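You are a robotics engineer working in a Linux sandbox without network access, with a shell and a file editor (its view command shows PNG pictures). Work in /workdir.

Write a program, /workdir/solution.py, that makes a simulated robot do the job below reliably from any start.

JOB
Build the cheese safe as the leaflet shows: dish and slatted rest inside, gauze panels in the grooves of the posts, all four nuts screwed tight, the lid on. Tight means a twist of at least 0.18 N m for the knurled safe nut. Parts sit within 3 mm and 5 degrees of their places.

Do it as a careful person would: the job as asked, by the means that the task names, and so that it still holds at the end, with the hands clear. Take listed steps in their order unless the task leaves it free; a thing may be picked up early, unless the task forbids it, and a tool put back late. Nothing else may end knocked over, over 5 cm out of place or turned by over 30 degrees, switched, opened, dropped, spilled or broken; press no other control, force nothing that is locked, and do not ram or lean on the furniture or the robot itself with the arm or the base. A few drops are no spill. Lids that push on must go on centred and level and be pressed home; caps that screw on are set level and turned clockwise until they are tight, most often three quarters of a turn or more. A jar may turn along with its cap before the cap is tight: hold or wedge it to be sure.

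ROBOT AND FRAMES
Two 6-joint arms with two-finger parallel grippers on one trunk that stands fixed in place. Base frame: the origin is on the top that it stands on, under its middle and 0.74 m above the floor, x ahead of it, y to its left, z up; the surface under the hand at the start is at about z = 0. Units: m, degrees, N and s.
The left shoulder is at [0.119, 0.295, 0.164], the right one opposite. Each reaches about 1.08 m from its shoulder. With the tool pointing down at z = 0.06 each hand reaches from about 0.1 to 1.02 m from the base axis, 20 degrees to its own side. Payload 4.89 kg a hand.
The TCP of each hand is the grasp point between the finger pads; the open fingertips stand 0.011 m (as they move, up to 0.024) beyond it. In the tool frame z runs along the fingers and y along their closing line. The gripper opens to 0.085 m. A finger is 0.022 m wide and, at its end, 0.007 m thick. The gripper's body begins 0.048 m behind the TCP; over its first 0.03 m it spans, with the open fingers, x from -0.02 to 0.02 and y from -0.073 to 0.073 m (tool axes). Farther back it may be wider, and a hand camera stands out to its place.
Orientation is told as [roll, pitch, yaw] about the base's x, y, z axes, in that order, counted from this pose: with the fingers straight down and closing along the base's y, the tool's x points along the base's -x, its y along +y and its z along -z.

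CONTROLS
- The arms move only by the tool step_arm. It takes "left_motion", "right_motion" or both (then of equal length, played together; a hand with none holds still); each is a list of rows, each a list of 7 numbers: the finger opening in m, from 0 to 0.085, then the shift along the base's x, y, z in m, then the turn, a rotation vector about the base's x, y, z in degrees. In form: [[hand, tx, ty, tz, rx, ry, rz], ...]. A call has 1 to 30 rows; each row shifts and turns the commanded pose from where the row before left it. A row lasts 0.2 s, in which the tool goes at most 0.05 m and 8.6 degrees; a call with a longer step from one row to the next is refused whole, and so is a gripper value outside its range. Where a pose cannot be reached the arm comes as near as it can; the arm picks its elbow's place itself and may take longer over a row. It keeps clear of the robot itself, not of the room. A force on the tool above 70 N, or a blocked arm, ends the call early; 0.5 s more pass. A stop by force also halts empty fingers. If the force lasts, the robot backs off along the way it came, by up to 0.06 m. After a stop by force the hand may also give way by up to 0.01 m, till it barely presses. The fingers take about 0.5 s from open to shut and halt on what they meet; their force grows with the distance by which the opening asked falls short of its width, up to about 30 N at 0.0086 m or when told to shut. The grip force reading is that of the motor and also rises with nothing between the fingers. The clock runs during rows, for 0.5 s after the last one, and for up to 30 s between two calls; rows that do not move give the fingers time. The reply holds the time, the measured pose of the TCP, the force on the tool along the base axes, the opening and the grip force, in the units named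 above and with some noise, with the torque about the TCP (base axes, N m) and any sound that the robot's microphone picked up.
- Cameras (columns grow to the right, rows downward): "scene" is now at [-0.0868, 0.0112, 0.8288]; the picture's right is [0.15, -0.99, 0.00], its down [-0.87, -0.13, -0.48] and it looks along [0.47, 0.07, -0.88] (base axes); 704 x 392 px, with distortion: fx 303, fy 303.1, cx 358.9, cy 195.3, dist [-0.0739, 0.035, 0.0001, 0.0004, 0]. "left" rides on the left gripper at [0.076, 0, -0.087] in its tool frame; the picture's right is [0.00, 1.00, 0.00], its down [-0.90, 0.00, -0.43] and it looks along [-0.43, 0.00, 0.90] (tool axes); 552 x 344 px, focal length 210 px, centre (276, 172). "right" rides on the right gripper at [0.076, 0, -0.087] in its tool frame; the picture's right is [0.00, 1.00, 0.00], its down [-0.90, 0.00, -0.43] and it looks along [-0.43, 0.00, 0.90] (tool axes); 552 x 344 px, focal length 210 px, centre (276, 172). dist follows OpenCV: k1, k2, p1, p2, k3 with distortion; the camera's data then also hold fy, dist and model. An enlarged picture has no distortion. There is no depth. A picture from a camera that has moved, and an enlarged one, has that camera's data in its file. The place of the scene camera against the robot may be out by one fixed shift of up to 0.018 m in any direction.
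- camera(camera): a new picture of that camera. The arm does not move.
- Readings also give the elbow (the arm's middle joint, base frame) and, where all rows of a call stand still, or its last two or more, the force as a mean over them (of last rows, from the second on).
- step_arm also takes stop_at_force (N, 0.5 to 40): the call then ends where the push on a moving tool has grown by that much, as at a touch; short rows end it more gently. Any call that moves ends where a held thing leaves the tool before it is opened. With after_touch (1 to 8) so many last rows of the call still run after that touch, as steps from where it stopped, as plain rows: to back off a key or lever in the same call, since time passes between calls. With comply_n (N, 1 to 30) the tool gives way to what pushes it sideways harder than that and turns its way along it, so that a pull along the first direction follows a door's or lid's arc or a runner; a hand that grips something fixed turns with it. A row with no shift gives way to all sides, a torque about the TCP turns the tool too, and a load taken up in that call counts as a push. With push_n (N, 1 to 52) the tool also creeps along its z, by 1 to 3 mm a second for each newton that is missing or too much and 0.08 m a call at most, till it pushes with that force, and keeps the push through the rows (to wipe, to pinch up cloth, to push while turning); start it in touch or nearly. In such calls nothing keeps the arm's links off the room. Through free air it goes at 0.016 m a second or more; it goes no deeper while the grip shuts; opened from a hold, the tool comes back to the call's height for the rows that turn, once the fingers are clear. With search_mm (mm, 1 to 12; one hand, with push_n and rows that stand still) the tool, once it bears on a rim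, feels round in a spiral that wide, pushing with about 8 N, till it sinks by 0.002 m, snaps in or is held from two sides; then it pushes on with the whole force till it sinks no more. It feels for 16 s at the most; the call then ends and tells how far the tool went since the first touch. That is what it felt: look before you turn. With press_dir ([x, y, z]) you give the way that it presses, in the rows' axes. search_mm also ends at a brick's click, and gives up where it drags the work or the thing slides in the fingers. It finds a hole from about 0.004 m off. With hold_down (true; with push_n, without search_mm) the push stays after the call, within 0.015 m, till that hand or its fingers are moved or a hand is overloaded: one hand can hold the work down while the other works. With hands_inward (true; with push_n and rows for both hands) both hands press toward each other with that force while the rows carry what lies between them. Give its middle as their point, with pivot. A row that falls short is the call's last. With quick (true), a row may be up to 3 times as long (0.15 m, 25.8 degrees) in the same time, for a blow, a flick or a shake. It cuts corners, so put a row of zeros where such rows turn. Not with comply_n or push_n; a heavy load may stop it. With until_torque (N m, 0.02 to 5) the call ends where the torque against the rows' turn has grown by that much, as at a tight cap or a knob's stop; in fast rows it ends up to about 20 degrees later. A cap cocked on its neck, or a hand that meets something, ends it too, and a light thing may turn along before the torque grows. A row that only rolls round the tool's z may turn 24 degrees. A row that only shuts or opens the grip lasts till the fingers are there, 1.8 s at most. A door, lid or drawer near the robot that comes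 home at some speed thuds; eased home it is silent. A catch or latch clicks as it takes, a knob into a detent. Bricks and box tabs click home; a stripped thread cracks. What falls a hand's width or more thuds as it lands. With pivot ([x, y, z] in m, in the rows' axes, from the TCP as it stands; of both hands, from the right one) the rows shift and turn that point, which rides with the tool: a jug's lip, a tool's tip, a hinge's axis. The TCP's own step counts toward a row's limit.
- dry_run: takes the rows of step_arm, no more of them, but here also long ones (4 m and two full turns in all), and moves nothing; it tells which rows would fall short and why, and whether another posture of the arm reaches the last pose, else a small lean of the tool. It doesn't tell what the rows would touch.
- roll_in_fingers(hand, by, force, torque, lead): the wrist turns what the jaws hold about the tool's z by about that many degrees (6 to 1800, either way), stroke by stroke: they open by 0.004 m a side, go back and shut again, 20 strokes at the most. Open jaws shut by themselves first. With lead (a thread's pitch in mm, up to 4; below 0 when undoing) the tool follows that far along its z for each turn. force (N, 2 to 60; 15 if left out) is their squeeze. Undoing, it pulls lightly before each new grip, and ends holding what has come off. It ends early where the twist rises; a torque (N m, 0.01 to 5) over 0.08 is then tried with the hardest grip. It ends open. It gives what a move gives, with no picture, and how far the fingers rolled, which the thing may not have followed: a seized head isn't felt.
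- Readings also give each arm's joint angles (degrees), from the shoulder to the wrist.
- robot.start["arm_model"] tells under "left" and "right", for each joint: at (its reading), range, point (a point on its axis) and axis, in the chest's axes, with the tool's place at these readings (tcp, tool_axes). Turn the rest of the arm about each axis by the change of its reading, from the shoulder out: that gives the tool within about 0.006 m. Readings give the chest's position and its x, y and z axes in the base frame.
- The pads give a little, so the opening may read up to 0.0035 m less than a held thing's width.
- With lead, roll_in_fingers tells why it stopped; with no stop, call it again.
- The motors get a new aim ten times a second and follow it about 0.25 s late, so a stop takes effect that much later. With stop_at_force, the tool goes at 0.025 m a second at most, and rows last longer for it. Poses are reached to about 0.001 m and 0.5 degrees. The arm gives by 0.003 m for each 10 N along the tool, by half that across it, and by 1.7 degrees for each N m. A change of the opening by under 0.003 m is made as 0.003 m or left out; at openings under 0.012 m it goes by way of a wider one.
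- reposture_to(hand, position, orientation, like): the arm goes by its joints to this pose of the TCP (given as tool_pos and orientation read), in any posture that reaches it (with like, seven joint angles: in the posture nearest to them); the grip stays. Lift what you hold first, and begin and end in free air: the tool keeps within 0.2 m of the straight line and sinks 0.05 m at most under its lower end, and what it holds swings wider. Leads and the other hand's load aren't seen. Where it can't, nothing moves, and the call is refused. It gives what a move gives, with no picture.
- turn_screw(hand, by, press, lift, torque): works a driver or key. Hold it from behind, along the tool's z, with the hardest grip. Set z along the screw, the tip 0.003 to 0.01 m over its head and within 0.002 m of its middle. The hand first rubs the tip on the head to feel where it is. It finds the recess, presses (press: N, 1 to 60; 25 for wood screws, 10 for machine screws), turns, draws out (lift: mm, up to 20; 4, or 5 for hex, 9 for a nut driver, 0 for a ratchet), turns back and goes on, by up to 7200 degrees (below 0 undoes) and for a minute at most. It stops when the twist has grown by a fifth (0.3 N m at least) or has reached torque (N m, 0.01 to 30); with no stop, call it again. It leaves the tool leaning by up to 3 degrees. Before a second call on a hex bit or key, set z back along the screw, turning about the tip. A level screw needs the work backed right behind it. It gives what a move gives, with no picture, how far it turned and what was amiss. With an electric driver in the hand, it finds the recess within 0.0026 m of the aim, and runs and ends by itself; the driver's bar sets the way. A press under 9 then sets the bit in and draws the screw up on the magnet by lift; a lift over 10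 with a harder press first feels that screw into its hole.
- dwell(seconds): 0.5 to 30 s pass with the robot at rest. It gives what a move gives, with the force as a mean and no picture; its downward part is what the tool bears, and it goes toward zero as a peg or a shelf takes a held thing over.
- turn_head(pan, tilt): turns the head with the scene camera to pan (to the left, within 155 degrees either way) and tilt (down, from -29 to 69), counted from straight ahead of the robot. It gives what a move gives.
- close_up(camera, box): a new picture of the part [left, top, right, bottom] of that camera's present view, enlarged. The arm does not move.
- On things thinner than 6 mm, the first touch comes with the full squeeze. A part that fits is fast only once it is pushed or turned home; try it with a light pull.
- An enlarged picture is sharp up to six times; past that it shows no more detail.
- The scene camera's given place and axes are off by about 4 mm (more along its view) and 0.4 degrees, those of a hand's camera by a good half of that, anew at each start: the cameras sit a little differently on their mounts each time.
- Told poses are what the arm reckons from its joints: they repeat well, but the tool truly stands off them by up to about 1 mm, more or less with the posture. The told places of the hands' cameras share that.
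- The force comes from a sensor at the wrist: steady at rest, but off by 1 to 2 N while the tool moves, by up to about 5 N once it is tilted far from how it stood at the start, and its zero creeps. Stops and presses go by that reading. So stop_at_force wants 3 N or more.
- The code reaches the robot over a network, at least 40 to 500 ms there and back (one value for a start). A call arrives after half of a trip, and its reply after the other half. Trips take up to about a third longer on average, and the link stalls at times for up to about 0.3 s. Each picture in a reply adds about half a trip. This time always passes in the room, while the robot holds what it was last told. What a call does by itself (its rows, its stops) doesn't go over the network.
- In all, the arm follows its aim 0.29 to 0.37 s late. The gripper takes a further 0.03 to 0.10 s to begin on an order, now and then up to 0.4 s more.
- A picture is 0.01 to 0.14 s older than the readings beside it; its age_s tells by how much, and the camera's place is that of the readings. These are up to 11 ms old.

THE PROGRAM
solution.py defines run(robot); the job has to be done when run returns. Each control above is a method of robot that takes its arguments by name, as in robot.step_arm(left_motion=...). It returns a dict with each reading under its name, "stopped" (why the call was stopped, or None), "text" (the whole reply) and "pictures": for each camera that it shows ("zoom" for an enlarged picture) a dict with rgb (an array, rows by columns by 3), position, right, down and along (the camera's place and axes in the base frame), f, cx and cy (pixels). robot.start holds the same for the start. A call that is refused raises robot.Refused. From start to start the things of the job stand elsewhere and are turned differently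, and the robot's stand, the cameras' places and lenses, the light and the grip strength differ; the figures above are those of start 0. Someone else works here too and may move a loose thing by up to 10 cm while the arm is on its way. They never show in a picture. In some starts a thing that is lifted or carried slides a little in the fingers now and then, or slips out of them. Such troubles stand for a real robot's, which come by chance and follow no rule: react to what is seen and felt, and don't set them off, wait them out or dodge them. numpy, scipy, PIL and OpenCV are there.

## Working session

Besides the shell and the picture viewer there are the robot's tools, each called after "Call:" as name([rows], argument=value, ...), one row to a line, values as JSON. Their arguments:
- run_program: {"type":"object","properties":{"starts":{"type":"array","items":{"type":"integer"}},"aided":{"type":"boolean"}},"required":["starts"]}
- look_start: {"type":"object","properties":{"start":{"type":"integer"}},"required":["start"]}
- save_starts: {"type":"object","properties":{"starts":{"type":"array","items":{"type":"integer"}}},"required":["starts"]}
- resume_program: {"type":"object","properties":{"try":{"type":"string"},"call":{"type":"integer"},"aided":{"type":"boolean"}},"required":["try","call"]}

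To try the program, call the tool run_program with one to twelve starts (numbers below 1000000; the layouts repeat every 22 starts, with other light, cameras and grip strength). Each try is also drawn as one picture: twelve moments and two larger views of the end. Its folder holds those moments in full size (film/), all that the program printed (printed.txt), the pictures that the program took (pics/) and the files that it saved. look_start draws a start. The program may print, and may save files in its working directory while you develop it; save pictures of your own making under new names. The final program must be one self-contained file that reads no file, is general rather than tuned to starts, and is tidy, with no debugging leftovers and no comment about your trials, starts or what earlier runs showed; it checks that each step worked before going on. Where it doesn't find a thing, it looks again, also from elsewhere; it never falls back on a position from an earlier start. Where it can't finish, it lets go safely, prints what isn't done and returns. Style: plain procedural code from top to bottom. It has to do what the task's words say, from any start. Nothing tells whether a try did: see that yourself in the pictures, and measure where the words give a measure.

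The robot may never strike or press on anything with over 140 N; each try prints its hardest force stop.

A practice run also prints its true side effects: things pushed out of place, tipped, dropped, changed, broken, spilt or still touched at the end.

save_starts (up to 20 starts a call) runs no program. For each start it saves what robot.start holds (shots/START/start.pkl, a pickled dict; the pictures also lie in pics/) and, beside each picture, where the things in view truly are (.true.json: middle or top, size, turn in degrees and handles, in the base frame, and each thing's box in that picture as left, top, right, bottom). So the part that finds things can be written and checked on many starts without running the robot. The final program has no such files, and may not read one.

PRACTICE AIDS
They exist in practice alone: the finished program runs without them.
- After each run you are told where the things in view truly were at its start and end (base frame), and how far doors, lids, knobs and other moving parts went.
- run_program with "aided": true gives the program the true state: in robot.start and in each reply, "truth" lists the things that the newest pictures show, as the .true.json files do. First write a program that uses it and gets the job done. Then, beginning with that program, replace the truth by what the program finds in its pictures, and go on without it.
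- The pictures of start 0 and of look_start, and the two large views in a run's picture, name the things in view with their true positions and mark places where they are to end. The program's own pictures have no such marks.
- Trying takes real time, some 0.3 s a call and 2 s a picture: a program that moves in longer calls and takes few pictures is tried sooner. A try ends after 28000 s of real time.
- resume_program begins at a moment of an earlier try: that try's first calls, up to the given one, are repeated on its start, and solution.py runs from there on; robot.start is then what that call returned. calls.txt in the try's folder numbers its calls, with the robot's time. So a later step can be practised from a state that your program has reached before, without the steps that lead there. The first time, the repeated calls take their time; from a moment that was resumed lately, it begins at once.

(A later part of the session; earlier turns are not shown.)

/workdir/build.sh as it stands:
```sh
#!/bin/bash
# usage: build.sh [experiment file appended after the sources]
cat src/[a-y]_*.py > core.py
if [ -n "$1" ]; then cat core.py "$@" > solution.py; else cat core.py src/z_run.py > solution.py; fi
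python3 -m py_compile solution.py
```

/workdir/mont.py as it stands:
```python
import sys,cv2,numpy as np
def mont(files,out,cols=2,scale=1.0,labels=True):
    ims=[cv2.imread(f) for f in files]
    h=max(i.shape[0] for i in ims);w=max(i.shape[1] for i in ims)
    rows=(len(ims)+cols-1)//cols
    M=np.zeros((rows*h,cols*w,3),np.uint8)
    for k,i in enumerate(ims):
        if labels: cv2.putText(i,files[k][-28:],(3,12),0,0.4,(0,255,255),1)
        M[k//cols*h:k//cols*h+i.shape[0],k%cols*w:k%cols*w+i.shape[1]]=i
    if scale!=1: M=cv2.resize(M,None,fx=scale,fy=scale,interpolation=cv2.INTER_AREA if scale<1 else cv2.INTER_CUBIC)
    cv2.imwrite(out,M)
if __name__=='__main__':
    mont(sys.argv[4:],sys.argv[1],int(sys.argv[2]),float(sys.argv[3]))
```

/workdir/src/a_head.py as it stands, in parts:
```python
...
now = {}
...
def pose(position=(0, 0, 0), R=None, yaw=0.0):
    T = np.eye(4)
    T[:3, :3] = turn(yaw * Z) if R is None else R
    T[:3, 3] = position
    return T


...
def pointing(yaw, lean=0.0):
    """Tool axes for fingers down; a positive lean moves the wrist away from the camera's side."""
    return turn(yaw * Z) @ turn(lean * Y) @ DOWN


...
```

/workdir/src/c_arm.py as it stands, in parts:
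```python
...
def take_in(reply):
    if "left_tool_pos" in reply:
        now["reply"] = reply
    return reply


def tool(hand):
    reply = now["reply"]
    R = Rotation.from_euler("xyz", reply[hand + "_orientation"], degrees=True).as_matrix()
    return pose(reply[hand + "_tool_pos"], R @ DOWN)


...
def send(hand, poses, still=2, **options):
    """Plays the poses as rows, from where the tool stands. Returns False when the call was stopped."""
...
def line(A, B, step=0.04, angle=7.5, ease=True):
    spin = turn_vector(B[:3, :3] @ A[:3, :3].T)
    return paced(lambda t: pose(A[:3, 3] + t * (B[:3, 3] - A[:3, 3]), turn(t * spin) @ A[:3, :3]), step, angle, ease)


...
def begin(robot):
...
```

Call:
run_program(starts=[2,4,6,8,11,14,15,17,19,21], aided=true)

```text
start 2: the program ran to its end; ended at 24 s after 14 calls; force stops 0; side effects: none; picture: runs/007_start2/film.png
truly, at the start (base frame, m): cheese safe base middle [0.21, 0.177, 0.08], turned -27.0 degrees; grooved safe post middle [0.225, 0.584, 0.066], turned 90.0 degrees; grooved safe post middle [0.225, 0.518, 0.066], turned 90.0 degrees; long gauze panel middle [0.375, 0.485, 0.063], turned -90.0 degrees; long gauze panel middle [0.44, 0.485, 0.063], turned -90.0 degrees; short gauze panel middle [0.305, 0.554, 0.063], turned -90.0 degrees; short gauze panel middle [0.305, 0.416, 0.063], turned -90.0 degrees; little vinegar dish middle [0.562, 0.373, 0.018], turned 34.0 degrees; slatted cheese rest middle [0.576, 0.61, 0.022], turned 140.0 degrees; safe top frame middle [0.386, -0.185, 0.024], turned -90.0 degrees; cheese safe lid middle [0.242, -0.133, 0.03], turned -90.0 degrees; knurled safe nut middle [0.146, -0.157, 0.009], turned -39.0 degrees; knurled safe nut middle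 [0.215, -0.299, 0.017], turned -90.0 degrees; knurled safe nut middle [0.271, -0.247, 0.017], turned -90.0 degrees; knurled safe nut middle [0.255, -0.331, 0.012], turned -58.0 degrees; cheese safe leaflet middle [0.581, -0.267, 0.133], turned -89.0 degrees
truly, at the end (base frame, m): cheese safe base middle [0.21, 0.177, 0.08], turned -27.0 degrees; grooved safe post middle [0.225, 0.584, 0.066], turned 90.0 degrees; grooved safe post middle [0.225, 0.518, 0.066], turned 90.0 degrees; long gauze panel middle [0.375, 0.485, 0.063], turned -90.0 degrees; long gauze panel middle [0.44, 0.485, 0.063], turned -90.0 degrees; short gauze panel middle [0.305, 0.554, 0.063], turned -90.0 degrees; short gauze panel middle [0.305, 0.416, 0.063], turned -90.0 degrees; little vinegar dish middle [0.562, 0.373, 0.018], turned 34.0 degrees; slatted cheese rest middle [0.576, 0.61, 0.022], turned 140.0 degrees; safe top frame middle [0.386, -0.185, 0.024], turned -90.0 degrees; cheese safe lid middle [0.242, -0.133, 0.03], turned -90.0 degrees; knurled safe nut middle [0.146, -0.157, 0.009], turned -39.0 degrees; knurled safe nut middle [0.215, -0.299, 0.017], turned -90.0 degrees; knurled safe nut middle [0.271, -0.247, 0.017], turned -90.0 degrees; knurled safe nut middle [0.255, -0.331, 0.012], turned -58.0 degrees; cheese safe leaflet middle [0.581, -0.267, 0.133], turned -89.0 degrees
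[0.3303, -0.0803, 0.399] [-0.1, 15.2, 0.0]
[0.3305, -0.0804, 0.399] [-0.1, 15.2, 0.0]
[0.3305, -0.0804, 0.399] [-0.1, 15.2, 0.0]
0.0003 [-0.0003 -0.0003 -0.0003] [0. 0. 0.]
0.0003 [0.0006 0.0004 0.0007] [0. 0. 0.]
-0.0003 [-0.0007 -0.      0.0003] [0. 0. 0.]
-0.0005 [ 0.0008  0.0003 -0.0007] [0. 0. 0.]
pan -0.4053373783987741 0.4053373783987741 [0.4, 14.7, 0.0, 65.5, 80.2, 90.0, 0.4] [0.16801621 0.41923654 0.57506995] [0.1681, 0.412, 0.5749]
pan 0.8317950347582251 -1.0088848630253446 [0.8, -18.8, 0.0, 105.6, 74.7, 89.7, 1.0]
real 22.340550899505615

start 4: the program ran to its end; ended at 22 s after 14 calls; force stops 0; side effects: none; picture: runs/007_start4/film.png
truly, at the start (base frame, m): cheese safe base middle [0.196, 0.146, 0.08], turned 82.0 degrees; grooved safe post middle [0.275, 0.534, 0.066], turned 90.0 degrees; grooved safe post middle [0.275, 0.468, 0.066], turned 90.0 degrees; grooved safe post middle [0.275, 0.402, 0.066], turned 90.0 degrees; grooved safe post middle [0.275, 0.336, 0.066], turned 90.0 degrees; long gauze panel middle [0.425, 0.435, 0.063], turned -90.0 degrees; long gauze panel middle [0.49, 0.435, 0.063], turned -90.0 degrees; short gauze panel middle [0.355, 0.504, 0.063], turned -90.0 degrees; short gauze panel middle [0.355, 0.366, 0.063], turned -90.0 degrees; little vinegar dish middle [0.618, 0.343, 0.018], turned 3.0 degrees; slatted cheese rest middle [0.632, 0.477, 0.03], turned 117.0 degrees; safe top frame middle [0.436, -0.235, 0.024], turned -90.0 degrees; cheese safe lid middle [0.292, -0.183, 0.03], turned -90.0 degrees; knurled safe nut middle [0.265, -0.349, 0.017], turned -90.0 degrees; knurled safe nut middle [0.419, -0.089, 0.01], turned 127.0 degrees; knurled safe nut middle [0.309, -0.379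, 0.012], turned 11.0 degrees
truly, at the end (base frame, m): cheese safe base middle [0.196, 0.146, 0.08], turned 82.0 degrees; grooved safe post middle [0.275, 0.534, 0.066], turned 90.0 degrees; grooved safe post middle [0.275, 0.468, 0.066], turned 90.0 degrees; grooved safe post middle [0.275, 0.402, 0.066], turned 90.0 degrees; grooved safe post middle [0.275, 0.336, 0.066], turned 90.0 degrees; long gauze panel middle [0.425, 0.435, 0.063], turned -90.0 degrees; long gauze panel middle [0.49, 0.435, 0.063], turned -90.0 degrees; short gauze panel middle [0.355, 0.504, 0.063], turned -90.0 degrees; short gauze panel middle [0.355, 0.366, 0.063], turned -90.0 degrees; little vinegar dish middle [0.618, 0.343, 0.018], turned 3.0 degrees; slatted cheese rest middle [0.632, 0.477, 0.03], turned 117.0 degrees; safe top frame middle [0.436, -0.235, 0.024], turned -90.0 degrees; cheese safe lid middle [0.292, -0.183, 0.03], turned -90.0 degrees; knurled safe nut middle [0.265, -0.349, 0.017], turned -90.0 degrees; knurled safe nut middle [0.419, -0.089, 0.01], turned 127.0 degrees; knurled safe nut middle [0.309, -0.379, 0.012], turned 11.0 degrees
[0.3302, -0.08, 0.3994] [-0.2, 14.9, -0.1]
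[0.3303, -0.08, 0.3995] [-0.2, 14.9, -0.1]
[0.3303, -0.08, 0.3995] [-0.2, 14.9, -0.1]
0.0003 [-0.0003 -0.0003 -0.0003] [0. 0. 0.]
0.0003 [ 0.0011  0.0004 -0.0001] [0. 0. 0.]
-0.0003 [-0.0011 -0.0001  0.0001] [0. 0. 0.]
-0.0005 [0.0005 0.0005 0.0005] [0. 0. 0.]
pan -3.16387379033519 3.16387379033519 [3.2, -35.4, 0.0, 105.8, 70.4, 90.0, 3.2] [-0.18573773  0.43358898  0.51041615] [-0.1862, 0.427, 0.5098]
pan 0.9401990793361568 -0.8209154624211957 [0.9, -18.6, 0.0, 105.6, 74.8, 89.8, 0.8]
real 23.657599449157715

start 6: the program ran to its end; ended at 18 s after 14 calls; force stops 0; side effects: none; picture: runs/007_start6/film.png
truly, at the start (base frame, m): cheese safe base middle [0.192, 0.049, 0.08], turned 93.0 degrees; grooved safe post middle [0.225, 0.484, 0.066], turned 90.0 degrees; grooved safe post middle [0.225, 0.418, 0.066], turned 90.0 degrees; grooved safe post middle [0.225, 0.352, 0.066], turned 90.0 degrees; grooved safe post middle [0.225, 0.286, 0.066], turned 90.0 degrees; long gauze panel middle [0.375, 0.385, 0.063], turned -90.0 degrees; long gauze panel middle [0.44, 0.385, 0.063], turned -90.0 degrees; short gauze panel middle [0.305, 0.454, 0.063], turned -90.0 degrees; short gauze panel middle [0.305, 0.316, 0.063], turned -90.0 degrees; little vinegar dish middle [0.542, 0.299, 0.018], turned 124.0 degrees; slatted cheese rest middle [0.595, 0.425, 0.03], turned 93.0 degrees; safe top frame middle [0.386, -0.285, 0.024], turned -90.0 degrees; cheese safe lid middle [0.242, -0.233, 0.03], turned -90.0 degrees; knurled safe nut middle [0.089, -0.274, 0.009], turned -4.0 degrees; knurled safe nut middle [0.176, -0.392, 0.009], turned 153.0 degrees; knurled safe nut middle [0.271, -0.347, 0.017], turned -90.0 degrees
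truly, at the end (base frame, m): cheese safe base middle [0.192, 0.049, 0.08], turned 93.0 degrees; grooved safe post middle [0.225, 0.484, 0.066], turned 90.0 degrees; grooved safe post middle [0.225, 0.418, 0.066], turned 90.0 degrees; grooved safe post middle [0.225, 0.352, 0.066], turned 90.0 degrees; grooved safe post middle [0.225, 0.286, 0.066], turned 90.0 degrees; long gauze panel middle [0.375, 0.385, 0.063], turned -90.0 degrees; long gauze panel middle [0.44, 0.385, 0.063], turned -90.0 degrees; short gauze panel middle [0.305, 0.454, 0.063], turned -90.0 degrees; short gauze panel middle [0.305, 0.316, 0.063], turned -90.0 degrees; little vinegar dish middle [0.542, 0.299, 0.018], turned 124.0 degrees; slatted cheese rest middle [0.595, 0.425, 0.03], turned 93.0 degrees; safe top frame middle [0.386, -0.285, 0.024], turned -90.0 degrees; cheese safe lid middle [0.242, -0.233, 0.03], turned -90.0 degrees; knurled safe nut middle [0.089, -0.274, 0.009], turned -4.0 degrees; knurled safe nut middle [0.176, -0.392, 0.009], turned 153.0 degrees; knurled safe nut middle [0.271, -0.347, 0.017], turned -90.0 degrees
[0.3296, -0.0802, 0.3997] [0.0, 14.9, 0.0]
[0.3296, -0.0802, 0.3997] [0.0, 14.9, 0.0]
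[0.3296, -0.0802, 0.3997] [0.0, 14.9, 0.0]
0.0003 [-0.0003 -0.0003 -0.0003] [0. 0. 0.]
0.0003 [0.0004 0.0005 0.0007] [0. 0. 0.]
-0.0003 [0.0003 0.0003 0.0003] [0. 0. 0.]
-0.0005 [-0.0002 -0.0004 -0.0006] [0. 0. 0.]
pan 13.452680382916917 -13.25267121056838 [-13.5, 9.6, 0.0, 71.7, 81.2, 89.9, -13.3] [0.12923378 0.43673718 0.58301318] [0.131, 0.4299, 0.5831]
pan 1.1253637305039288 -0.9051417887155087 [1.2, -18.7, 0.0, 105.6, 74.9, 89.9, 0.9]
real 20.5050311088562

start 8: the program ran to its end; ended at 18 s after 14 calls; force stops 0; side effects: none; picture: runs/007_start8/film.png
truly, at the start (base frame, m): cheese safe base middle [0.212, 0.044, 0.08], turned 88.0 degrees; grooved safe post middle [0.275, 0.484, 0.066], turned 90.0 degrees; grooved safe post middle [0.275, 0.418, 0.066], turned 90.0 degrees; grooved safe post middle [0.275, 0.352, 0.066], turned 90.0 degrees; grooved safe post middle [0.275, 0.286, 0.066], turned 90.0 degrees; long gauze panel middle [0.425, 0.385, 0.063], turned -90.0 degrees; long gauze panel middle [0.49, 0.385, 0.063], turned -90.0 degrees; short gauze panel middle [0.355, 0.454, 0.063], turned -90.0 degrees; short gauze panel middle [0.355, 0.316, 0.063], turned -90.0 degrees; little vinegar dish middle [0.581, 0.27, 0.018], turned 28.0 degrees; slatted cheese rest middle [0.624, 0.4, 0.03], turned 106.0 degrees; safe top frame middle [0.436, -0.285, 0.024], turned -90.0 degrees; cheese safe lid middle [0.292, -0.233, 0.03], turned -90.0 degrees; knurled safe nut middle [0.064, -0.219, 0.009], turned -147.0 degrees; knurled safe nut middle [0.241, -0.394, 0.017], turned -30.0 degrees; knurled safe nut middle [0.321, -0.347, 0.017], turned -90.0 degrees
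truly, at the end (base frame, m): cheese safe base middle [0.212, 0.044, 0.08], turned 88.0 degrees; grooved safe post middle [0.275, 0.484, 0.066], turned 90.0 degrees; grooved safe post middle [0.275, 0.418, 0.066], turned 90.0 degrees; grooved safe post middle [0.275, 0.352, 0.066], turned 90.0 degrees; grooved safe post middle [0.275, 0.286, 0.066], turned 90.0 degrees; long gauze panel middle [0.425, 0.385, 0.063], turned -90.0 degrees; long gauze panel middle [0.49, 0.385, 0.063], turned -90.0 degrees; short gauze panel middle [0.355, 0.454, 0.063], turned -90.0 degrees; short gauze panel middle [0.355, 0.316, 0.063], turned -90.0 degrees; little vinegar dish middle [0.581, 0.27, 0.018], turned 28.0 degrees; slatted cheese rest middle [0.624, 0.4, 0.03], turned 106.0 degrees; safe top frame middle [0.436, -0.285, 0.024], turned -90.0 degrees; cheese safe lid middle [0.292, -0.233, 0.03], turned -90.0 degrees; knurled safe nut middle [0.064, -0.219, 0.009], turned -147.0 degrees; knurled safe nut middle [0.241, -0.394, 0.017], turned -30.0 degrees; knurled safe nut middle [0.321, -0.347, 0.017], turned -90.0 degrees
[0.3295, -0.08, 0.3999] [0.0, 15.1, 0.0]
[0.3297, -0.08, 0.3999] [0.0, 15.1, 0.0]
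[0.3297, -0.08, 0.3999] [0.0, 15.1, 0.0]
0.0003 [-0.0003 -0.0003 -0.0003] [0. 0. 0.]
0.0003 [0.0003 0.0003 0.0005] [0. 0. 0.]
-0.0003 [0.0003 0.0003 0.0003] [0. 0. 0.]
-0.0005 [-0.0002 -0.0004 -0.0006] [0. 0. 0.]
pan 14.327717474893376 -14.327717474893376 [-14.3, 2.2, 0.0, 79.9, 82.2, 90.0, -14.3] [0.07599912 0.42418637 0.58867909] [0.0779, 0.4171, 0.5891]
pan 0.773265581891556 -0.8538933386289621 [0.8, -18.8, 0.0, 105.6, 74.8, 89.5, 0.9]
real 20.6977481842041

start 11: the program ran to its end; ended at 19 s after 14 calls; force stops 0; side effects: none; picture: runs/007_start11/film.png
truly, at the start (base frame, m): cheese safe base middle [0.194, -0.01, 0.08], turned -176.0 degrees; grooved safe post middle [0.225, 0.484, 0.066], turned 90.0 degrees; grooved safe post middle [0.225, 0.418, 0.066], turned 90.0 degrees; grooved safe post middle [0.225, 0.352, 0.066], turned 90.0 degrees; grooved safe post middle [0.225, 0.286, 0.066], turned 90.0 degrees; long gauze panel middle [0.375, 0.385, 0.063], turned -90.0 degrees; long gauze panel middle [0.44, 0.385, 0.063], turned -90.0 degrees; short gauze panel middle [0.305, 0.454, 0.063], turned -90.0 degrees; short gauze panel middle [0.305, 0.316, 0.063], turned -90.0 degrees; little vinegar dish middle [0.606, 0.246, 0.014], turned -132.0 degrees; slatted cheese rest middle [0.571, 0.403, 0.03], turned 100.0 degrees; safe top frame middle [0.386, -0.285, 0.024], turned -90.0 degrees; cheese safe lid middle [0.242, -0.233, 0.03], turned -90.0 degrees; knurled safe nut middle [0.401, -0.136, 0.009], turned 173.0 degrees; knurled safe nut middle [0.271, -0.347, 0.017], turned -90.0 degrees; cheese safe leaflet middle [0.577, -0.36, 0.133], turned -90.0 degrees
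truly, at the end (base frame, m): cheese safe base middle [0.194, -0.01, 0.08], turned -176.0 degrees; grooved safe post middle [0.225, 0.484, 0.066], turned 90.0 degrees; grooved safe post middle [0.225, 0.418, 0.066], turned 90.0 degrees; grooved safe post middle [0.225, 0.352, 0.066], turned 90.0 degrees; grooved safe post middle [0.225, 0.286, 0.066], turned 90.0 degrees; long gauze panel middle [0.375, 0.385, 0.063], turned -90.0 degrees; long gauze panel middle [0.44, 0.385, 0.063], turned -90.0 degrees; short gauze panel middle [0.305, 0.454, 0.063], turned -90.0 degrees; short gauze panel middle [0.305, 0.316, 0.063], turned -90.0 degrees; little vinegar dish middle [0.606, 0.246, 0.014], turned -132.0 degrees; slatted cheese rest middle [0.571, 0.403, 0.03], turned 100.0 degrees; safe top frame middle [0.386, -0.285, 0.024], turned -90.0 degrees; cheese safe lid middle [0.242, -0.233, 0.03], turned -90.0 degrees; knurled safe nut middle [0.401, -0.136, 0.009], turned 173.0 degrees; knurled safe nut middle [0.271, -0.347, 0.017], turned -90.0 degrees; knurled safe nut middle [0.271, -0.399, 0.017], turned -90.0 degrees
[0.3301, -0.0801, 0.3994] [0.0, 15.3, 0.1]
[0.3302, -0.0802, 0.3994] [0.0, 15.3, 0.1]
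[0.3302, -0.0802, 0.3994] [0.0, 15.3, 0.1]
0.0003 [-0.0003 -0.0003 -0.0003] [0. 0. 0.]
0.0003 [-0.0001  0.0008  0.0007] [0. 0. 0.]
-0.0003 [0.0003 0.0003 0.0003] [0. 0. 0.]
-0.0005 [ 0.0003 -0.0007 -0.0007] [0. 0. 0.]
pan 1.3961123306611771 -1.3961123306611771 [-1.4, -1.3, 0.0, 83.5, 82.2, 90.0, -1.4] [0.05039505 0.41976104 0.58888682] [0.0512, 0.413, 0.589]
pan 0.9521284394883427 -1.0302729295160067 [1.0, -19.0, 0.0, 105.7, 75.0, 89.8, 1.1]
real 25.41829013824463

start 14: the program ran to its end; ended at 17 s after 14 calls; force stops 0; side effects: none; picture: runs/007_start14/film.png
truly, at the start (base frame, m): cheese safe base middle [0.224, 0.12, 0.08], turned 59.0 degrees; grooved safe post middle [0.225, 0.584, 0.066], turned 90.0 degrees; grooved safe post middle [0.225, 0.518, 0.066], turned 90.0 degrees; grooved safe post middle [0.225, 0.452, 0.066], turned 90.0 degrees; grooved safe post middle [0.225, 0.386, 0.066], turned 90.0 degrees; long gauze panel middle [0.375, 0.485, 0.063], turned -90.0 degrees; long gauze panel middle [0.44, 0.485, 0.063], turned -90.0 degrees; short gauze panel middle [0.305, 0.554, 0.063], turned -90.0 degrees; short gauze panel middle [0.305, 0.416, 0.063], turned -90.0 degrees; little vinegar dish middle [0.595, 0.341, 0.018], turned 24.0 degrees; slatted cheese rest middle [0.563, 0.453, 0.03], turned 91.0 degrees; safe top frame middle [0.386, -0.185, 0.024], turned -90.0 degrees; cheese safe lid middle [0.242, -0.133, 0.03], turned -90.0 degrees; knurled safe nut middle [0.079, -0.22, 0.009], turned -10.0 degrees; knurled safe nut middle [0.204, -0.335, 0.013], turned -4.0 degrees; knurled safe nut middle [0.37, -0.34, 0.013], turned 180.0 degrees
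truly, at the end (base frame, m): cheese safe base middle [0.224, 0.12, 0.08], turned 59.0 degrees; grooved safe post middle [0.225, 0.584, 0.066], turned 90.0 degrees; grooved safe post middle [0.225, 0.518, 0.066], turned 90.0 degrees; long gauze panel middle [0.375, 0.485, 0.063], turned -90.0 degrees; long gauze panel middle [0.44, 0.485, 0.063], turned -90.0 degrees; short gauze panel middle [0.305, 0.554, 0.063], turned -90.0 degrees; short gauze panel middle [0.305, 0.416, 0.063], turned -90.0 degrees; little vinegar dish middle [0.595, 0.341, 0.018], turned 24.0 degrees; slatted cheese rest middle [0.563, 0.453, 0.03], turned 91.0 degrees; safe top frame middle [0.386, -0.185, 0.024], turned -90.0 degrees; cheese safe lid middle [0.242, -0.133, 0.03], turned -90.0 degrees; knurled safe nut middle [0.079, -0.22, 0.009], turned -10.0 degrees; knurled safe nut middle [0.204, -0.335, 0.013], turned -4.0 degrees; knurled safe nut middle [0.37, -0.34, 0.013], turned 180.0 degrees; knurled safe nut middle [0.271, -0.299, 0.017], turned -90.0 degrees; cheese safe leaflet middle [0.577, -0.26, 0.133], turned -90.0 degrees
[0.3299, -0.0799, 0.4001] [-0.2, 15.0, -0.1]
[0.3299, -0.0799, 0.4] [-0.2, 15.0, -0.1]
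[0.3299, -0.0799, 0.4] [-0.2, 15.0, -0.1]
0.0003 [-0.0003 -0.0003 -0.0003] [0. 0. 0.]
0.0003 [0.0007 0.0001 0.0006] [0. 0. 0.]
-0.0003 [0.0002 0.0003 0.0003] [0. 0. 0.]
-0.0005 [-0.0004  0.0001 -0.0003] [0. 0. 0.]
pan 40.6192200554576 -40.6192200554576 [-40.6, -8.9, 0.0, 90.3, 81.5, 90.0, -40.6] [0.01060707 0.37753639 0.58398888] [0.0149, 0.3721, 0.5841]
pan 0.9225360018954125 -0.7067527864597863 [1.0, -18.8, 0.0, 105.8, 75.0, 89.8, 0.8]
real 20.65934157371521

start 15: the program ran to its end; ended at 17 s after 14 calls; force stops 0; side effects: none; picture: runs/007_start15/film.png
truly, at the start (base frame, m): cheese safe base middle [0.216, -0.039, 0.08], turned 122.0 degrees; grooved safe post middle [0.275, 0.384, 0.066], turned 90.0 degrees; grooved safe post middle [0.275, 0.318, 0.066], turned 90.0 degrees; grooved safe post middle [0.275, 0.252, 0.066], turned 90.0 degrees; grooved safe post middle [0.275, 0.186, 0.066], turned 90.0 degrees; long gauze panel middle [0.425, 0.285, 0.063], turned -90.0 degrees; long gauze panel middle [0.49, 0.285, 0.063], turned -90.0 degrees; short gauze panel middle [0.355, 0.354, 0.063], turned -90.0 degrees; short gauze panel middle [0.355, 0.216, 0.063], turned -90.0 degrees; little vinegar dish middle [0.563, 0.163, 0.018], turned 159.0 degrees; slatted cheese rest middle [0.627, 0.386, 0.026], turned -31.0 degrees; safe top frame middle [0.436, -0.385, 0.024], turned -90.0 degrees; cheese safe lid middle [0.292, -0.333, 0.03], turned -90.0 degrees; knurled safe nut middle [0.39, -0.236, 0.009], turned 86.0 degrees; knurled safe nut middle [0.321, -0.499, 0.017], turned -90.0 degrees; cheese safe leaflet middle [0.629, -0.433, 0.133], turned -89.0 degrees
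truly, at the end (base frame, m): cheese safe base middle [0.216, -0.039, 0.08], turned 122.0 degrees; grooved safe post middle [0.275, 0.384, 0.066], turned 90.0 degrees; grooved safe post middle [0.275, 0.318, 0.066], turned 90.0 degrees; grooved safe post middle [0.275, 0.252, 0.066], turned 90.0 degrees; grooved safe post middle [0.275, 0.186, 0.066], turned 90.0 degrees; long gauze panel middle [0.425, 0.285, 0.063], turned -90.0 degrees; long gauze panel middle [0.49, 0.285, 0.063], turned -90.0 degrees; short gauze panel middle [0.355, 0.354, 0.063], turned -90.0 degrees; short gauze panel middle [0.355, 0.216, 0.063], turned -90.0 degrees; little vinegar dish middle [0.563, 0.163, 0.018], turned 159.0 degrees; slatted cheese rest middle [0.627, 0.386, 0.026], turned -31.0 degrees; safe top frame middle [0.436, -0.385, 0.024], turned -90.0 degrees; cheese safe lid middle [0.292, -0.333, 0.03], turned -90.0 degrees; knurled safe nut middle [0.16, -0.379, 0.009], turned 120.0 degrees; knurled safe nut middle [0.275, -0.491, 0.017], turned 19.0 degrees; knurled safe nut middle [0.39, -0.236, 0.009], turned 86.0 degrees
[0.3296, -0.0803, 0.3998] [0.2, 14.9, 0.1]
[0.3298, -0.0803, 0.3997] [0.2, 14.9, 0.1]
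[0.3298, -0.0803, 0.3998] [0.2, 14.9, 0.1]
0.0003 [ 0.0008  0.0004 -0.0001] [0. 0. 0.]
0.0003 [-0.0003 -0.0001  0.0005] [0. 0. 0.]
-0.0003 [0.0003 0.0003 0.0003] [0. 0. 0.]
-0.0005 [-0.0006 -0.0005 -0.0005] [0. 0. 0.]
pan -11.806708907718228 11.806708907718228 [11.8, 2.7, 0.0, 79.5, 82.2, 90.0, 11.8] [0.07913814 0.41597859 0.58854531] [0.0781, 0.4092, 0.5889]
pan 1.2171166139109058 -1.3845831348354993 [1.2, -18.4, 0.0, 105.4, 74.6, 90.1, 1.4]
real 18.174735069274902

start 17: the program ran to its end; ended at 19 s after 14 calls; force stops 0; side effects: none; picture: runs/007_start17/film.png
truly, at the start (base frame, m): cheese safe base middle [0.191, -0.056, 0.08], turned 179.0 degrees; grooved safe post middle [0.225, 0.368, 0.066], turned 90.0 degrees; grooved safe post middle [0.225, 0.302, 0.066], turned 90.0 degrees; grooved safe post middle [0.225, 0.236, 0.066], turned 90.0 degrees; long gauze panel middle [0.375, 0.335, 0.063], turned -90.0 degrees; long gauze panel middle [0.44, 0.335, 0.063], turned -90.0 degrees; short gauze panel middle [0.305, 0.404, 0.063], turned -90.0 degrees; short gauze panel middle [0.305, 0.266, 0.063], turned -90.0 degrees; little vinegar dish middle [0.608, 0.222, 0.018], turned -58.0 degrees; slatted cheese rest middle [0.591, 0.423, 0.026], turned -103.0 degrees; safe top frame middle [0.386, -0.335, 0.024], turned -90.0 degrees; cheese safe lid middle [0.242, -0.283, 0.03], turned -90.0 degrees; cheese safe leaflet middle [0.577, -0.41, 0.133], turned -90.0 degrees; linen napkin middle [0.881, -0.112, 0.14], its own corners [[0.723, -0.267, 0.141], [1.025, -0.269, 0.14], [1.033, 0.034, 0.142], [0.731, 0.037, 0.14]], 100% lying open; safe shelf board middle [0.556, 0.314, 0.004], turned -87.0 degrees; iron heat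 dial middle [0.895, -0.559, 0.199], turned to 0.0 degrees (shut 0.0, open 270.0)
truly, at the end (base frame, m): cheese safe base middle [0.191, -0.056, 0.08], turned 179.0 degrees; grooved safe post middle [0.225, 0.368, 0.066], turned 90.0 degrees; grooved safe post middle [0.225, 0.302, 0.066], turned 90.0 degrees; grooved safe post middle [0.225, 0.236, 0.066], turned 90.0 degrees; long gauze panel middle [0.375, 0.335, 0.063], turned -90.0 degrees; long gauze panel middle [0.44, 0.335, 0.063], turned -90.0 degrees; short gauze panel middle [0.305, 0.404, 0.063], turned -90.0 degrees; short gauze panel middle [0.305, 0.266, 0.063], turned -90.0 degrees; little vinegar dish middle [0.608, 0.222, 0.018], turned -58.0 degrees; slatted cheese rest middle [0.591, 0.423, 0.026], turned -103.0 degrees; safe top frame middle [0.386, -0.335, 0.024], turned -90.0 degrees; cheese safe lid middle [0.242, -0.283, 0.03], turned -90.0 degrees; knurled safe nut middle [0.09, -0.298, 0.009], turned 138.0 degrees; knurled safe nut middle [0.215, -0.449, 0.017], turned -90.0 degrees; knurled safe nut middle [0.271, -0.397, 0.017], turned -90.0 degrees; knurled safe nut middle [0.261, -0.446, 0.017], turned 60.0 degrees
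truly, parts that move: iron heat dial turns from 0 (shut) to 270 (open) degrees: 0 at the start, 0 to 0 on the way, 0 at the end
[0.3296, -0.0806, 0.4] [0.0, 14.9, 0.0]
[0.3298, -0.0806, 0.3999] [0.0, 14.9, 0.0]
[0.3298, -0.0806, 0.4] [0.0, 14.9, 0.0]
0.0003 [-0.0003 -0.0003 -0.0004] [0. 0. 0.]
0.0003 [ 0.0001  0.0007 -0.0002] [0. 0. 0.]
-0.0003 [0.0003 0.0003 0.0003] [0. 0. 0.]
-0.0005 [ 0.0002 -0.0005  0.0007] [0. 0. 0.]
pan -1.6654626453387347 1.4654625311857974 [1.6, 7.1, 0.0, 74.7, 82.0, 89.9, 1.5] [0.11319691 0.41855034 0.58564207] [0.1131, 0.4108, 0.5861]
pan 1.05562848603738 -0.8366219231302383 [1.1, -18.7, 0.0, 105.7, 74.8, 89.9, 0.9]
real 18.71467685699463

start 19: the program ran to its end; ended at 22 s after 14 calls; force stops 0; side effects: none; picture: runs/007_start19/film.png
truly, at the start (base frame, m): cheese safe base middle [0.293, -0.094, 0.08], turned 155.0 degrees; grooved safe post middle [0.225, 0.384, 0.066], turned 90.0 degrees; grooved safe post middle [0.225, 0.318, 0.066], turned 90.0 degrees; grooved safe post middle [0.225, 0.252, 0.066], turned 90.0 degrees; grooved safe post middle [0.225, 0.186, 0.066], turned 90.0 degrees; long gauze panel middle [0.375, 0.285, 0.063], turned -90.0 degrees; long gauze panel middle [0.44, 0.285, 0.063], turned -90.0 degrees; short gauze panel middle [0.305, 0.354, 0.063], turned -90.0 degrees; short gauze panel middle [0.305, 0.216, 0.063], turned -90.0 degrees; little vinegar dish middle [0.583, 0.165, 0.018], turned 176.0 degrees; slatted cheese rest middle [0.577, 0.284, 0.03], turned 83.0 degrees; safe top frame middle [0.386, -0.385, 0.024], turned -90.0 degrees; cheese safe lid middle [0.242, -0.333, 0.03], turned -90.0 degrees; knurled safe nut middle [0.191, -0.494, 0.017], turned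 -124.0 degrees; knurled safe nut middle [0.271, -0.447, 0.017], turned -90.0 degrees; knurled safe nut middle [0.271, -0.499, 0.017], turned -90.0 degrees
truly, at the end (base frame, m): cheese safe base middle [0.293, -0.094, 0.08], turned 155.0 degrees; grooved safe post middle [0.225, 0.384, 0.066], turned 90.0 degrees; grooved safe post middle [0.225, 0.318, 0.066], turned 90.0 degrees; grooved safe post middle [0.225, 0.252, 0.066], turned 90.0 degrees; grooved safe post middle [0.225, 0.186, 0.066], turned 90.0 degrees; long gauze panel middle [0.375, 0.285, 0.063], turned -90.0 degrees; long gauze panel middle [0.44, 0.285, 0.063], turned -90.0 degrees; short gauze panel middle [0.305, 0.354, 0.063], turned -90.0 degrees; short gauze panel middle [0.305, 0.216, 0.063], turned -90.0 degrees; little vinegar dish middle [0.583, 0.165, 0.018], turned 176.0 degrees; slatted cheese rest middle [0.577, 0.284, 0.03], turned 83.0 degrees; safe top frame middle [0.386, -0.385, 0.024], turned -90.0 degrees; cheese safe lid middle [0.242, -0.333, 0.03], turned -90.0 degrees; knurled safe nut middle [0.144, -0.313, 0.009], turned -102.0 degrees; knurled safe nut middle [0.191, -0.494, 0.017], turned -124.0 degrees; knurled safe nut middle [0.271, -0.447, 0.017], turned -90.0 degrees
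[0.3303, -0.0806, 0.3998] [0.0, 15.0, 0.0]
[0.3304, -0.0807, 0.3998] [0.0, 15.0, 0.0]
[0.3304, -0.0807, 0.3998] [0.0, 15.0, 0.0]
0.0003 [ 0.0005  0.0004 -0.0004] [0. 0. 0.]
0.0003 [-0.0003 -0.0003 -0.0003] [0. 0. 0.]
-0.0003 [0.0003 0.0003 0.0004] [0. 0. 0.]
-0.0005 [-0.0004 -0.0001  0.0003] [0. 0. 0.]
pan -19.35481328758974 19.35481328758974 [19.4, 10.9, 0.0, 70.2, 81.1, 90.0, 19.4] [0.135767   0.3936205  0.58136439] [0.1329, 0.387, 0.5812]
pan 0.9530565625259654 -0.6390264852680532 [1.0, -18.8, 0.0, 105.8, 75.1, 89.8, 0.7]
real 26.2428879737854

start 21: the program ran to its end; ended at 18 s after 14 calls; force stops 0; side effects: none; picture: runs/007_start21/film.png
truly, at the start (base frame, m): cheese safe base middle [0.193, -0.013, 0.08], turned -92.0 degrees; grooved safe post middle [0.175, 0.434, 0.066], turned 90.0 degrees; grooved safe post middle [0.175, 0.368, 0.066], turned 90.0 degrees; grooved safe post middle [0.175, 0.302, 0.066], turned 90.0 degrees; grooved safe post middle [0.175, 0.236, 0.066], turned 90.0 degrees; long gauze panel middle [0.325, 0.335, 0.063], turned -90.0 degrees; long gauze panel middle [0.39, 0.335, 0.063], turned -90.0 degrees; short gauze panel middle [0.255, 0.404, 0.063], turned -90.0 degrees; short gauze panel middle [0.255, 0.266, 0.063], turned -90.0 degrees; little vinegar dish middle [0.555, 0.202, 0.017], turned -57.0 degrees; slatted cheese rest middle [0.543, 0.373, 0.03], turned -74.0 degrees; safe top frame middle [0.336, -0.335, 0.024], turned -90.0 degrees; cheese safe lid middle [0.192, -0.283, 0.03], turned -90.0 degrees; knurled safe nut middle [0.179, -0.465, 0.017], turned -83.0 degrees; knurled safe nut middle [0.221, -0.397, 0.017], turned -90.0 degrees; knurled safe nut middle [0.221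, -0.449, 0.017], turned -90.0 degrees
truly, at the end (base frame, m): cheese safe base middle [0.193, -0.013, 0.08], turned -92.0 degrees; grooved safe post middle [0.175, 0.434, 0.066], turned 90.0 degrees; grooved safe post middle [0.175, 0.368, 0.066], turned 90.0 degrees; grooved safe post middle [0.175, 0.302, 0.066], turned 90.0 degrees; grooved safe post middle [0.175, 0.236, 0.066], turned 90.0 degrees; long gauze panel middle [0.325, 0.335, 0.063], turned -90.0 degrees; long gauze panel middle [0.39, 0.335, 0.063], turned -90.0 degrees; short gauze panel middle [0.255, 0.404, 0.063], turned -90.0 degrees; short gauze panel middle [0.255, 0.266, 0.063], turned -90.0 degrees; little vinegar dish middle [0.555, 0.202, 0.017], turned -57.0 degrees; slatted cheese rest middle [0.543, 0.373, 0.03], turned -74.0 degrees; safe top frame middle [0.336, -0.335, 0.024], turned -90.0 degrees; cheese safe lid middle [0.192, -0.283, 0.03], turned -90.0 degrees; knurled safe nut middle [0.179, -0.465, 0.017], turned -83.0 degrees; knurled safe nut middle [0.221, -0.397, 0.017], turned -90.0 degrees; knurled safe nut middle [0.221, -0.449, 0.017], turned -90.0 degrees
[0.3302, -0.0808, 0.3996] [0.2, 15.1, 0.1]
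[0.3304, -0.0808, 0.3995] [0.2, 15.1, 0.1]
[0.3304, -0.0808, 0.3996] [0.2, 15.1, 0.1]
0.0003 [0.0002 0.0002 0.0007] [0. 0. 0.]
0.0003 [-0.0003 -0.0003 -0.0003] [0. 0. 0.]
-0.0003 [0.0003 0.0003 0.0003] [0. 0. 0.]
-0.0005 [ 0.     -0.0001 -0.0005] [0. 0. 0.]
pan -4.235917143041494 4.235917143041494 [4.3, 1.2, 0.0, 81.0, 82.3, 90.0, 4.3] [0.06933167 0.41910884 0.58889698] [0.069, 0.412, 0.589]
pan 1.0978901227317002 -1.2700063824322918 [1.0, -18.8, 0.0, 105.7, 74.9, 89.8, 1.2]
real 23.490904331207275
```

```bash
cd /workdir; cat > exp/fine.py <<'E'
def run(robot):
    begin(robot)
    f=open('log.txt','w')
    T=tool('left'); send('left',line(T,pose((0.45,0.2,0.28),pointing(0))))
    def rd(): return np.r_[np.array(now['reply']['left_tool_pos'])*1e3,now['reply']['left_orientation']]
    for ax,st,n in ((0,0.0002,14),(0,-0.0002,8),(1,0.0002,12),(2,0.0002,10),(3,0.1,12),(5,0.1,12)):
        r0=rd(); out=[]
        for k in range(n):
            row=[0.085,0,0,0,0,0,0]; row[1+ax]=st
            take_in(robot.step_arm(left_motion=[row,[0.085,0,0,0,0,0,0]]))
            out.append(tuple(float(x) for x in (rd()-r0).round(1)))
        print(ax,st,file=f)
        for k,o in enumerate(out):
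            if k==0 or o!=out[k-1]: print('   ',k+1,o,file=f)
    for k in range(6):
        take_in(robot.step_arm(left_motion=[[0.085,0,0,0.01,0,0,0],[0.085,0,0,-0.01,0,0,0],[0.085,0,0,0,0,0,0],[0.085,0,0,0,0,0,0]]))
        print('updown',rd(),file=f)
    for k in range(8):
        take_in(robot.step_arm(left_motion=[[0.085,0,0,-0.003,0,0,0],[0.085,0,0,0,0,0,0]]))
        print('down',rd(),file=f)
    f.close()
E
./build.sh exp/fine.py; python3 mont.py v/a.png 3 1 runs/007_start{2,4,6,8,11,14,15,19,21}/pics/*[1-9]_right.png 2>&1 | tail -1; ls runs/007_start2/pics; F=$(for s in 2 4 8 11 14 19; do ls runs/007_start$s/pics/*.png | tail -n 3; done); python3 mont.py v/a.png 3 0.9 $F
```

```text
000_left.json
000_left.png
000_right.json
000_right.png
000_scene.json
000_scene.png
008_right.json
008_right.png
016_right.json
016_right.png
017_zoom.json
017_zoom.png
```

Call:
run_program(starts=[0], aided=true)

```text
start 0: the program ran to its end; ended at 106 s after 83 calls; force stops 0; side effects: none; picture: runs/008_start0/film.png
truly, at the start (base frame, m): cheese safe base middle [0.189, 0.101, 0.08], turned -86.0 degrees; grooved safe post middle [0.225, 0.352, 0.066], turned 90.0 degrees; grooved safe post middle [0.225, 0.286, 0.066], turned 90.0 degrees; long gauze panel middle [0.375, 0.385, 0.063], turned -90.0 degrees; long gauze panel middle [0.44, 0.385, 0.063], turned -90.0 degrees; short gauze panel middle [0.305, 0.454, 0.063], turned -90.0 degrees; short gauze panel middle [0.305, 0.316, 0.063], turned -90.0 degrees; little vinegar dish middle [0.581, 0.27, 0.015], turned -147.0 degrees; slatted cheese rest middle [0.567, 0.452, 0.03], turned -89.0 degrees; safe top frame middle [0.386, -0.285, 0.024], turned -90.0 degrees; cheese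 safe lid middle [0.242, -0.233, 0.03], turned -90.0 degrees; knurled safe nut middle [0.149, -0.229, 0.009], turned 124.0 degrees; knurled safe nut middle [0.205, -0.401, 0.017], turned 96.0 degrees; knurled safe nut middle [0.271, -0.347, 0.017], turned -90.0 degrees; knurled safe nut middle [0.271, -0.399, 0.017], turned -90.0 degrees; safe shelf board middle [0.568, 0.41, 0.004], turned -89.0 degrees
truly, at the end (base frame, m): cheese safe base middle [0.189, 0.101, 0.08], turned -86.0 degrees; grooved safe post middle [0.225, 0.484, 0.066], turned 90.0 degrees; grooved safe post middle [0.225, 0.418, 0.066], turned 90.0 degrees; grooved safe post middle [0.225, 0.352, 0.066], turned 90.0 degrees; grooved safe post middle [0.225, 0.286, 0.066], turned 90.0 degrees; long gauze panel middle [0.375, 0.385, 0.063], turned -90.0 degrees; long gauze panel middle [0.44, 0.385, 0.063], turned -90.0 degrees; short gauze panel middle [0.305, 0.454, 0.063], turned -90.0 degrees; short gauze panel middle [0.305, 0.316, 0.063], turned -90.0 degrees; little vinegar dish middle [0.581, 0.27, 0.015], turned -147.0 degrees; slatted cheese rest middle [0.567, 0.452, 0.03], turned -89.0 degrees; safe top frame middle [0.386, -0.285, 0.024], turned -90.0 degrees; cheese safe lid middle [0.242, -0.233, 0.03], turned -90.0 degrees; knurled safe nut middle [0.149, -0.229, 0.009], turned 124.0 degrees; knurled safe nut middle [0.205, -0.401, 0.017], turned 96.0 degrees; knurled safe nut middle [0.271, -0.347, 0.017], turned -90.0 degrees
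```

```bash
cd /workdir; R=$(ls -d runs/* | tail -1); ls $R; cat $R/log.txt
```

```text
calls.txt
film
film.png
log.txt
pics
printed.txt
solution.py
0 0.0002
    1 (0.0, 0.1, 0.0, 0.0, 0.0, 0.0)
    3 (0.9, 0.3, -0.3, 0.0, 0.0, 0.0)
    8 (1.7, 0.3, -0.2, 0.0, 0.0, 0.0)
    13 (2.8, 0.4, -0.1, 0.0, 0.0, 0.0)
0 -0.0002
    1 (0.0, 0.0, 0.0, 0.0, 0.0, 0.0)
    4 (-1.1, 0.0, -0.3, 0.0, 0.0, 0.0)
    5 (-1.0, 0.0, -0.3, 0.0, 0.0, 0.0)
1 0.0002
    1 (0.0, 0.0, 0.0, 0.0, 0.0, 0.0)
    4 (-0.1, 0.7, 1.0, 0.0, 0.0, 0.0)
    5 (-0.1, 0.6, 0.9, 0.0, 0.0, 0.0)
    8 (-0.2, 1.6, 0.6, 0.0, 0.0, 0.0)
2 0.0002
    1 (0.0, 0.0, 0.0, 0.0, 0.0, 0.0)
    4 (-0.1, 0.9, 1.1, 0.0, 0.0, 0.0)
    7 (-0.1, 0.6, 1.9, 0.0, 0.0, 0.0)
    8 (-0.1, 0.6, 1.8, 0.0, 0.0, 0.0)
3 0.1
    1 (0.0, 0.0, 0.0, 0.0, 0.0, 0.0)
    4 (0.0, -0.1, 0.0, 0.5, 0.1, 0.0)
    9 (0.0, -0.2, 0.0, 1.0, 0.2, 0.0)
5 0.1
    1 (0.0, 0.0, 0.0, 0.0, 0.0, 0.0)
    4 (-0.1, 0.0, 0.0, 0.1, -0.5, 0.5)
    9 (0.0, 0.0, 0.0, 0.1, -0.5, 1.0)
    10 (-0.1, 0.0, 0.0, 0.1, -0.5, 1.0)
updown [ 4.516e+02  2.025e+02  2.823e+02  1.100e+00 -2.000e-01  1.000e+00]
updown [ 4.517e+02  2.025e+02  2.819e+02  1.100e+00 -2.000e-01  1.000e+00]
updown [ 4.517e+02  2.027e+02  2.819e+02  1.100e+00 -2.000e-01  1.000e+00]
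updown [ 4.517e+02  2.027e+02  2.821e+02  1.100e+00 -2.000e-01  1.000e+00]
updown [ 4.517e+02  2.027e+02  2.820e+02  1.100e+00 -2.000e-01  1.000e+00]
updown [ 4.518e+02  2.027e+02  2.823e+02  1.100e+00 -2.000e-01  1.000e+00]
down [ 4.516e+02  2.026e+02  2.792e+02  1.100e+00 -2.000e-01  1.000e+00]
down [ 4.517e+02  2.027e+02  2.760e+02  1.100e+00 -2.000e-01  1.000e+00]
down [ 4.517e+02  2.027e+02  2.729e+02  1.100e+00 -2.000e-01  1.000e+00]
down [ 4.516e+02  2.027e+02  2.700e+02  1.100e+00 -2.000e-01  1.000e+00]
down [ 4.515e+02  2.025e+02  2.670e+02  1.100e+00 -2.000e-01  1.000e+00]
down [ 4.516e+02  2.027e+02  2.636e+02  1.100e+00 -2.000e-01  1.000e+00]
down [ 4.516e+02  2.025e+02  2.611e+02  1.100e+00 -2.000e-01  1.000e+00]
down [ 4.516e+02  2.027e+02  2.582e+02  1.100e+00 -2.000e-01  1.000e+00]
```

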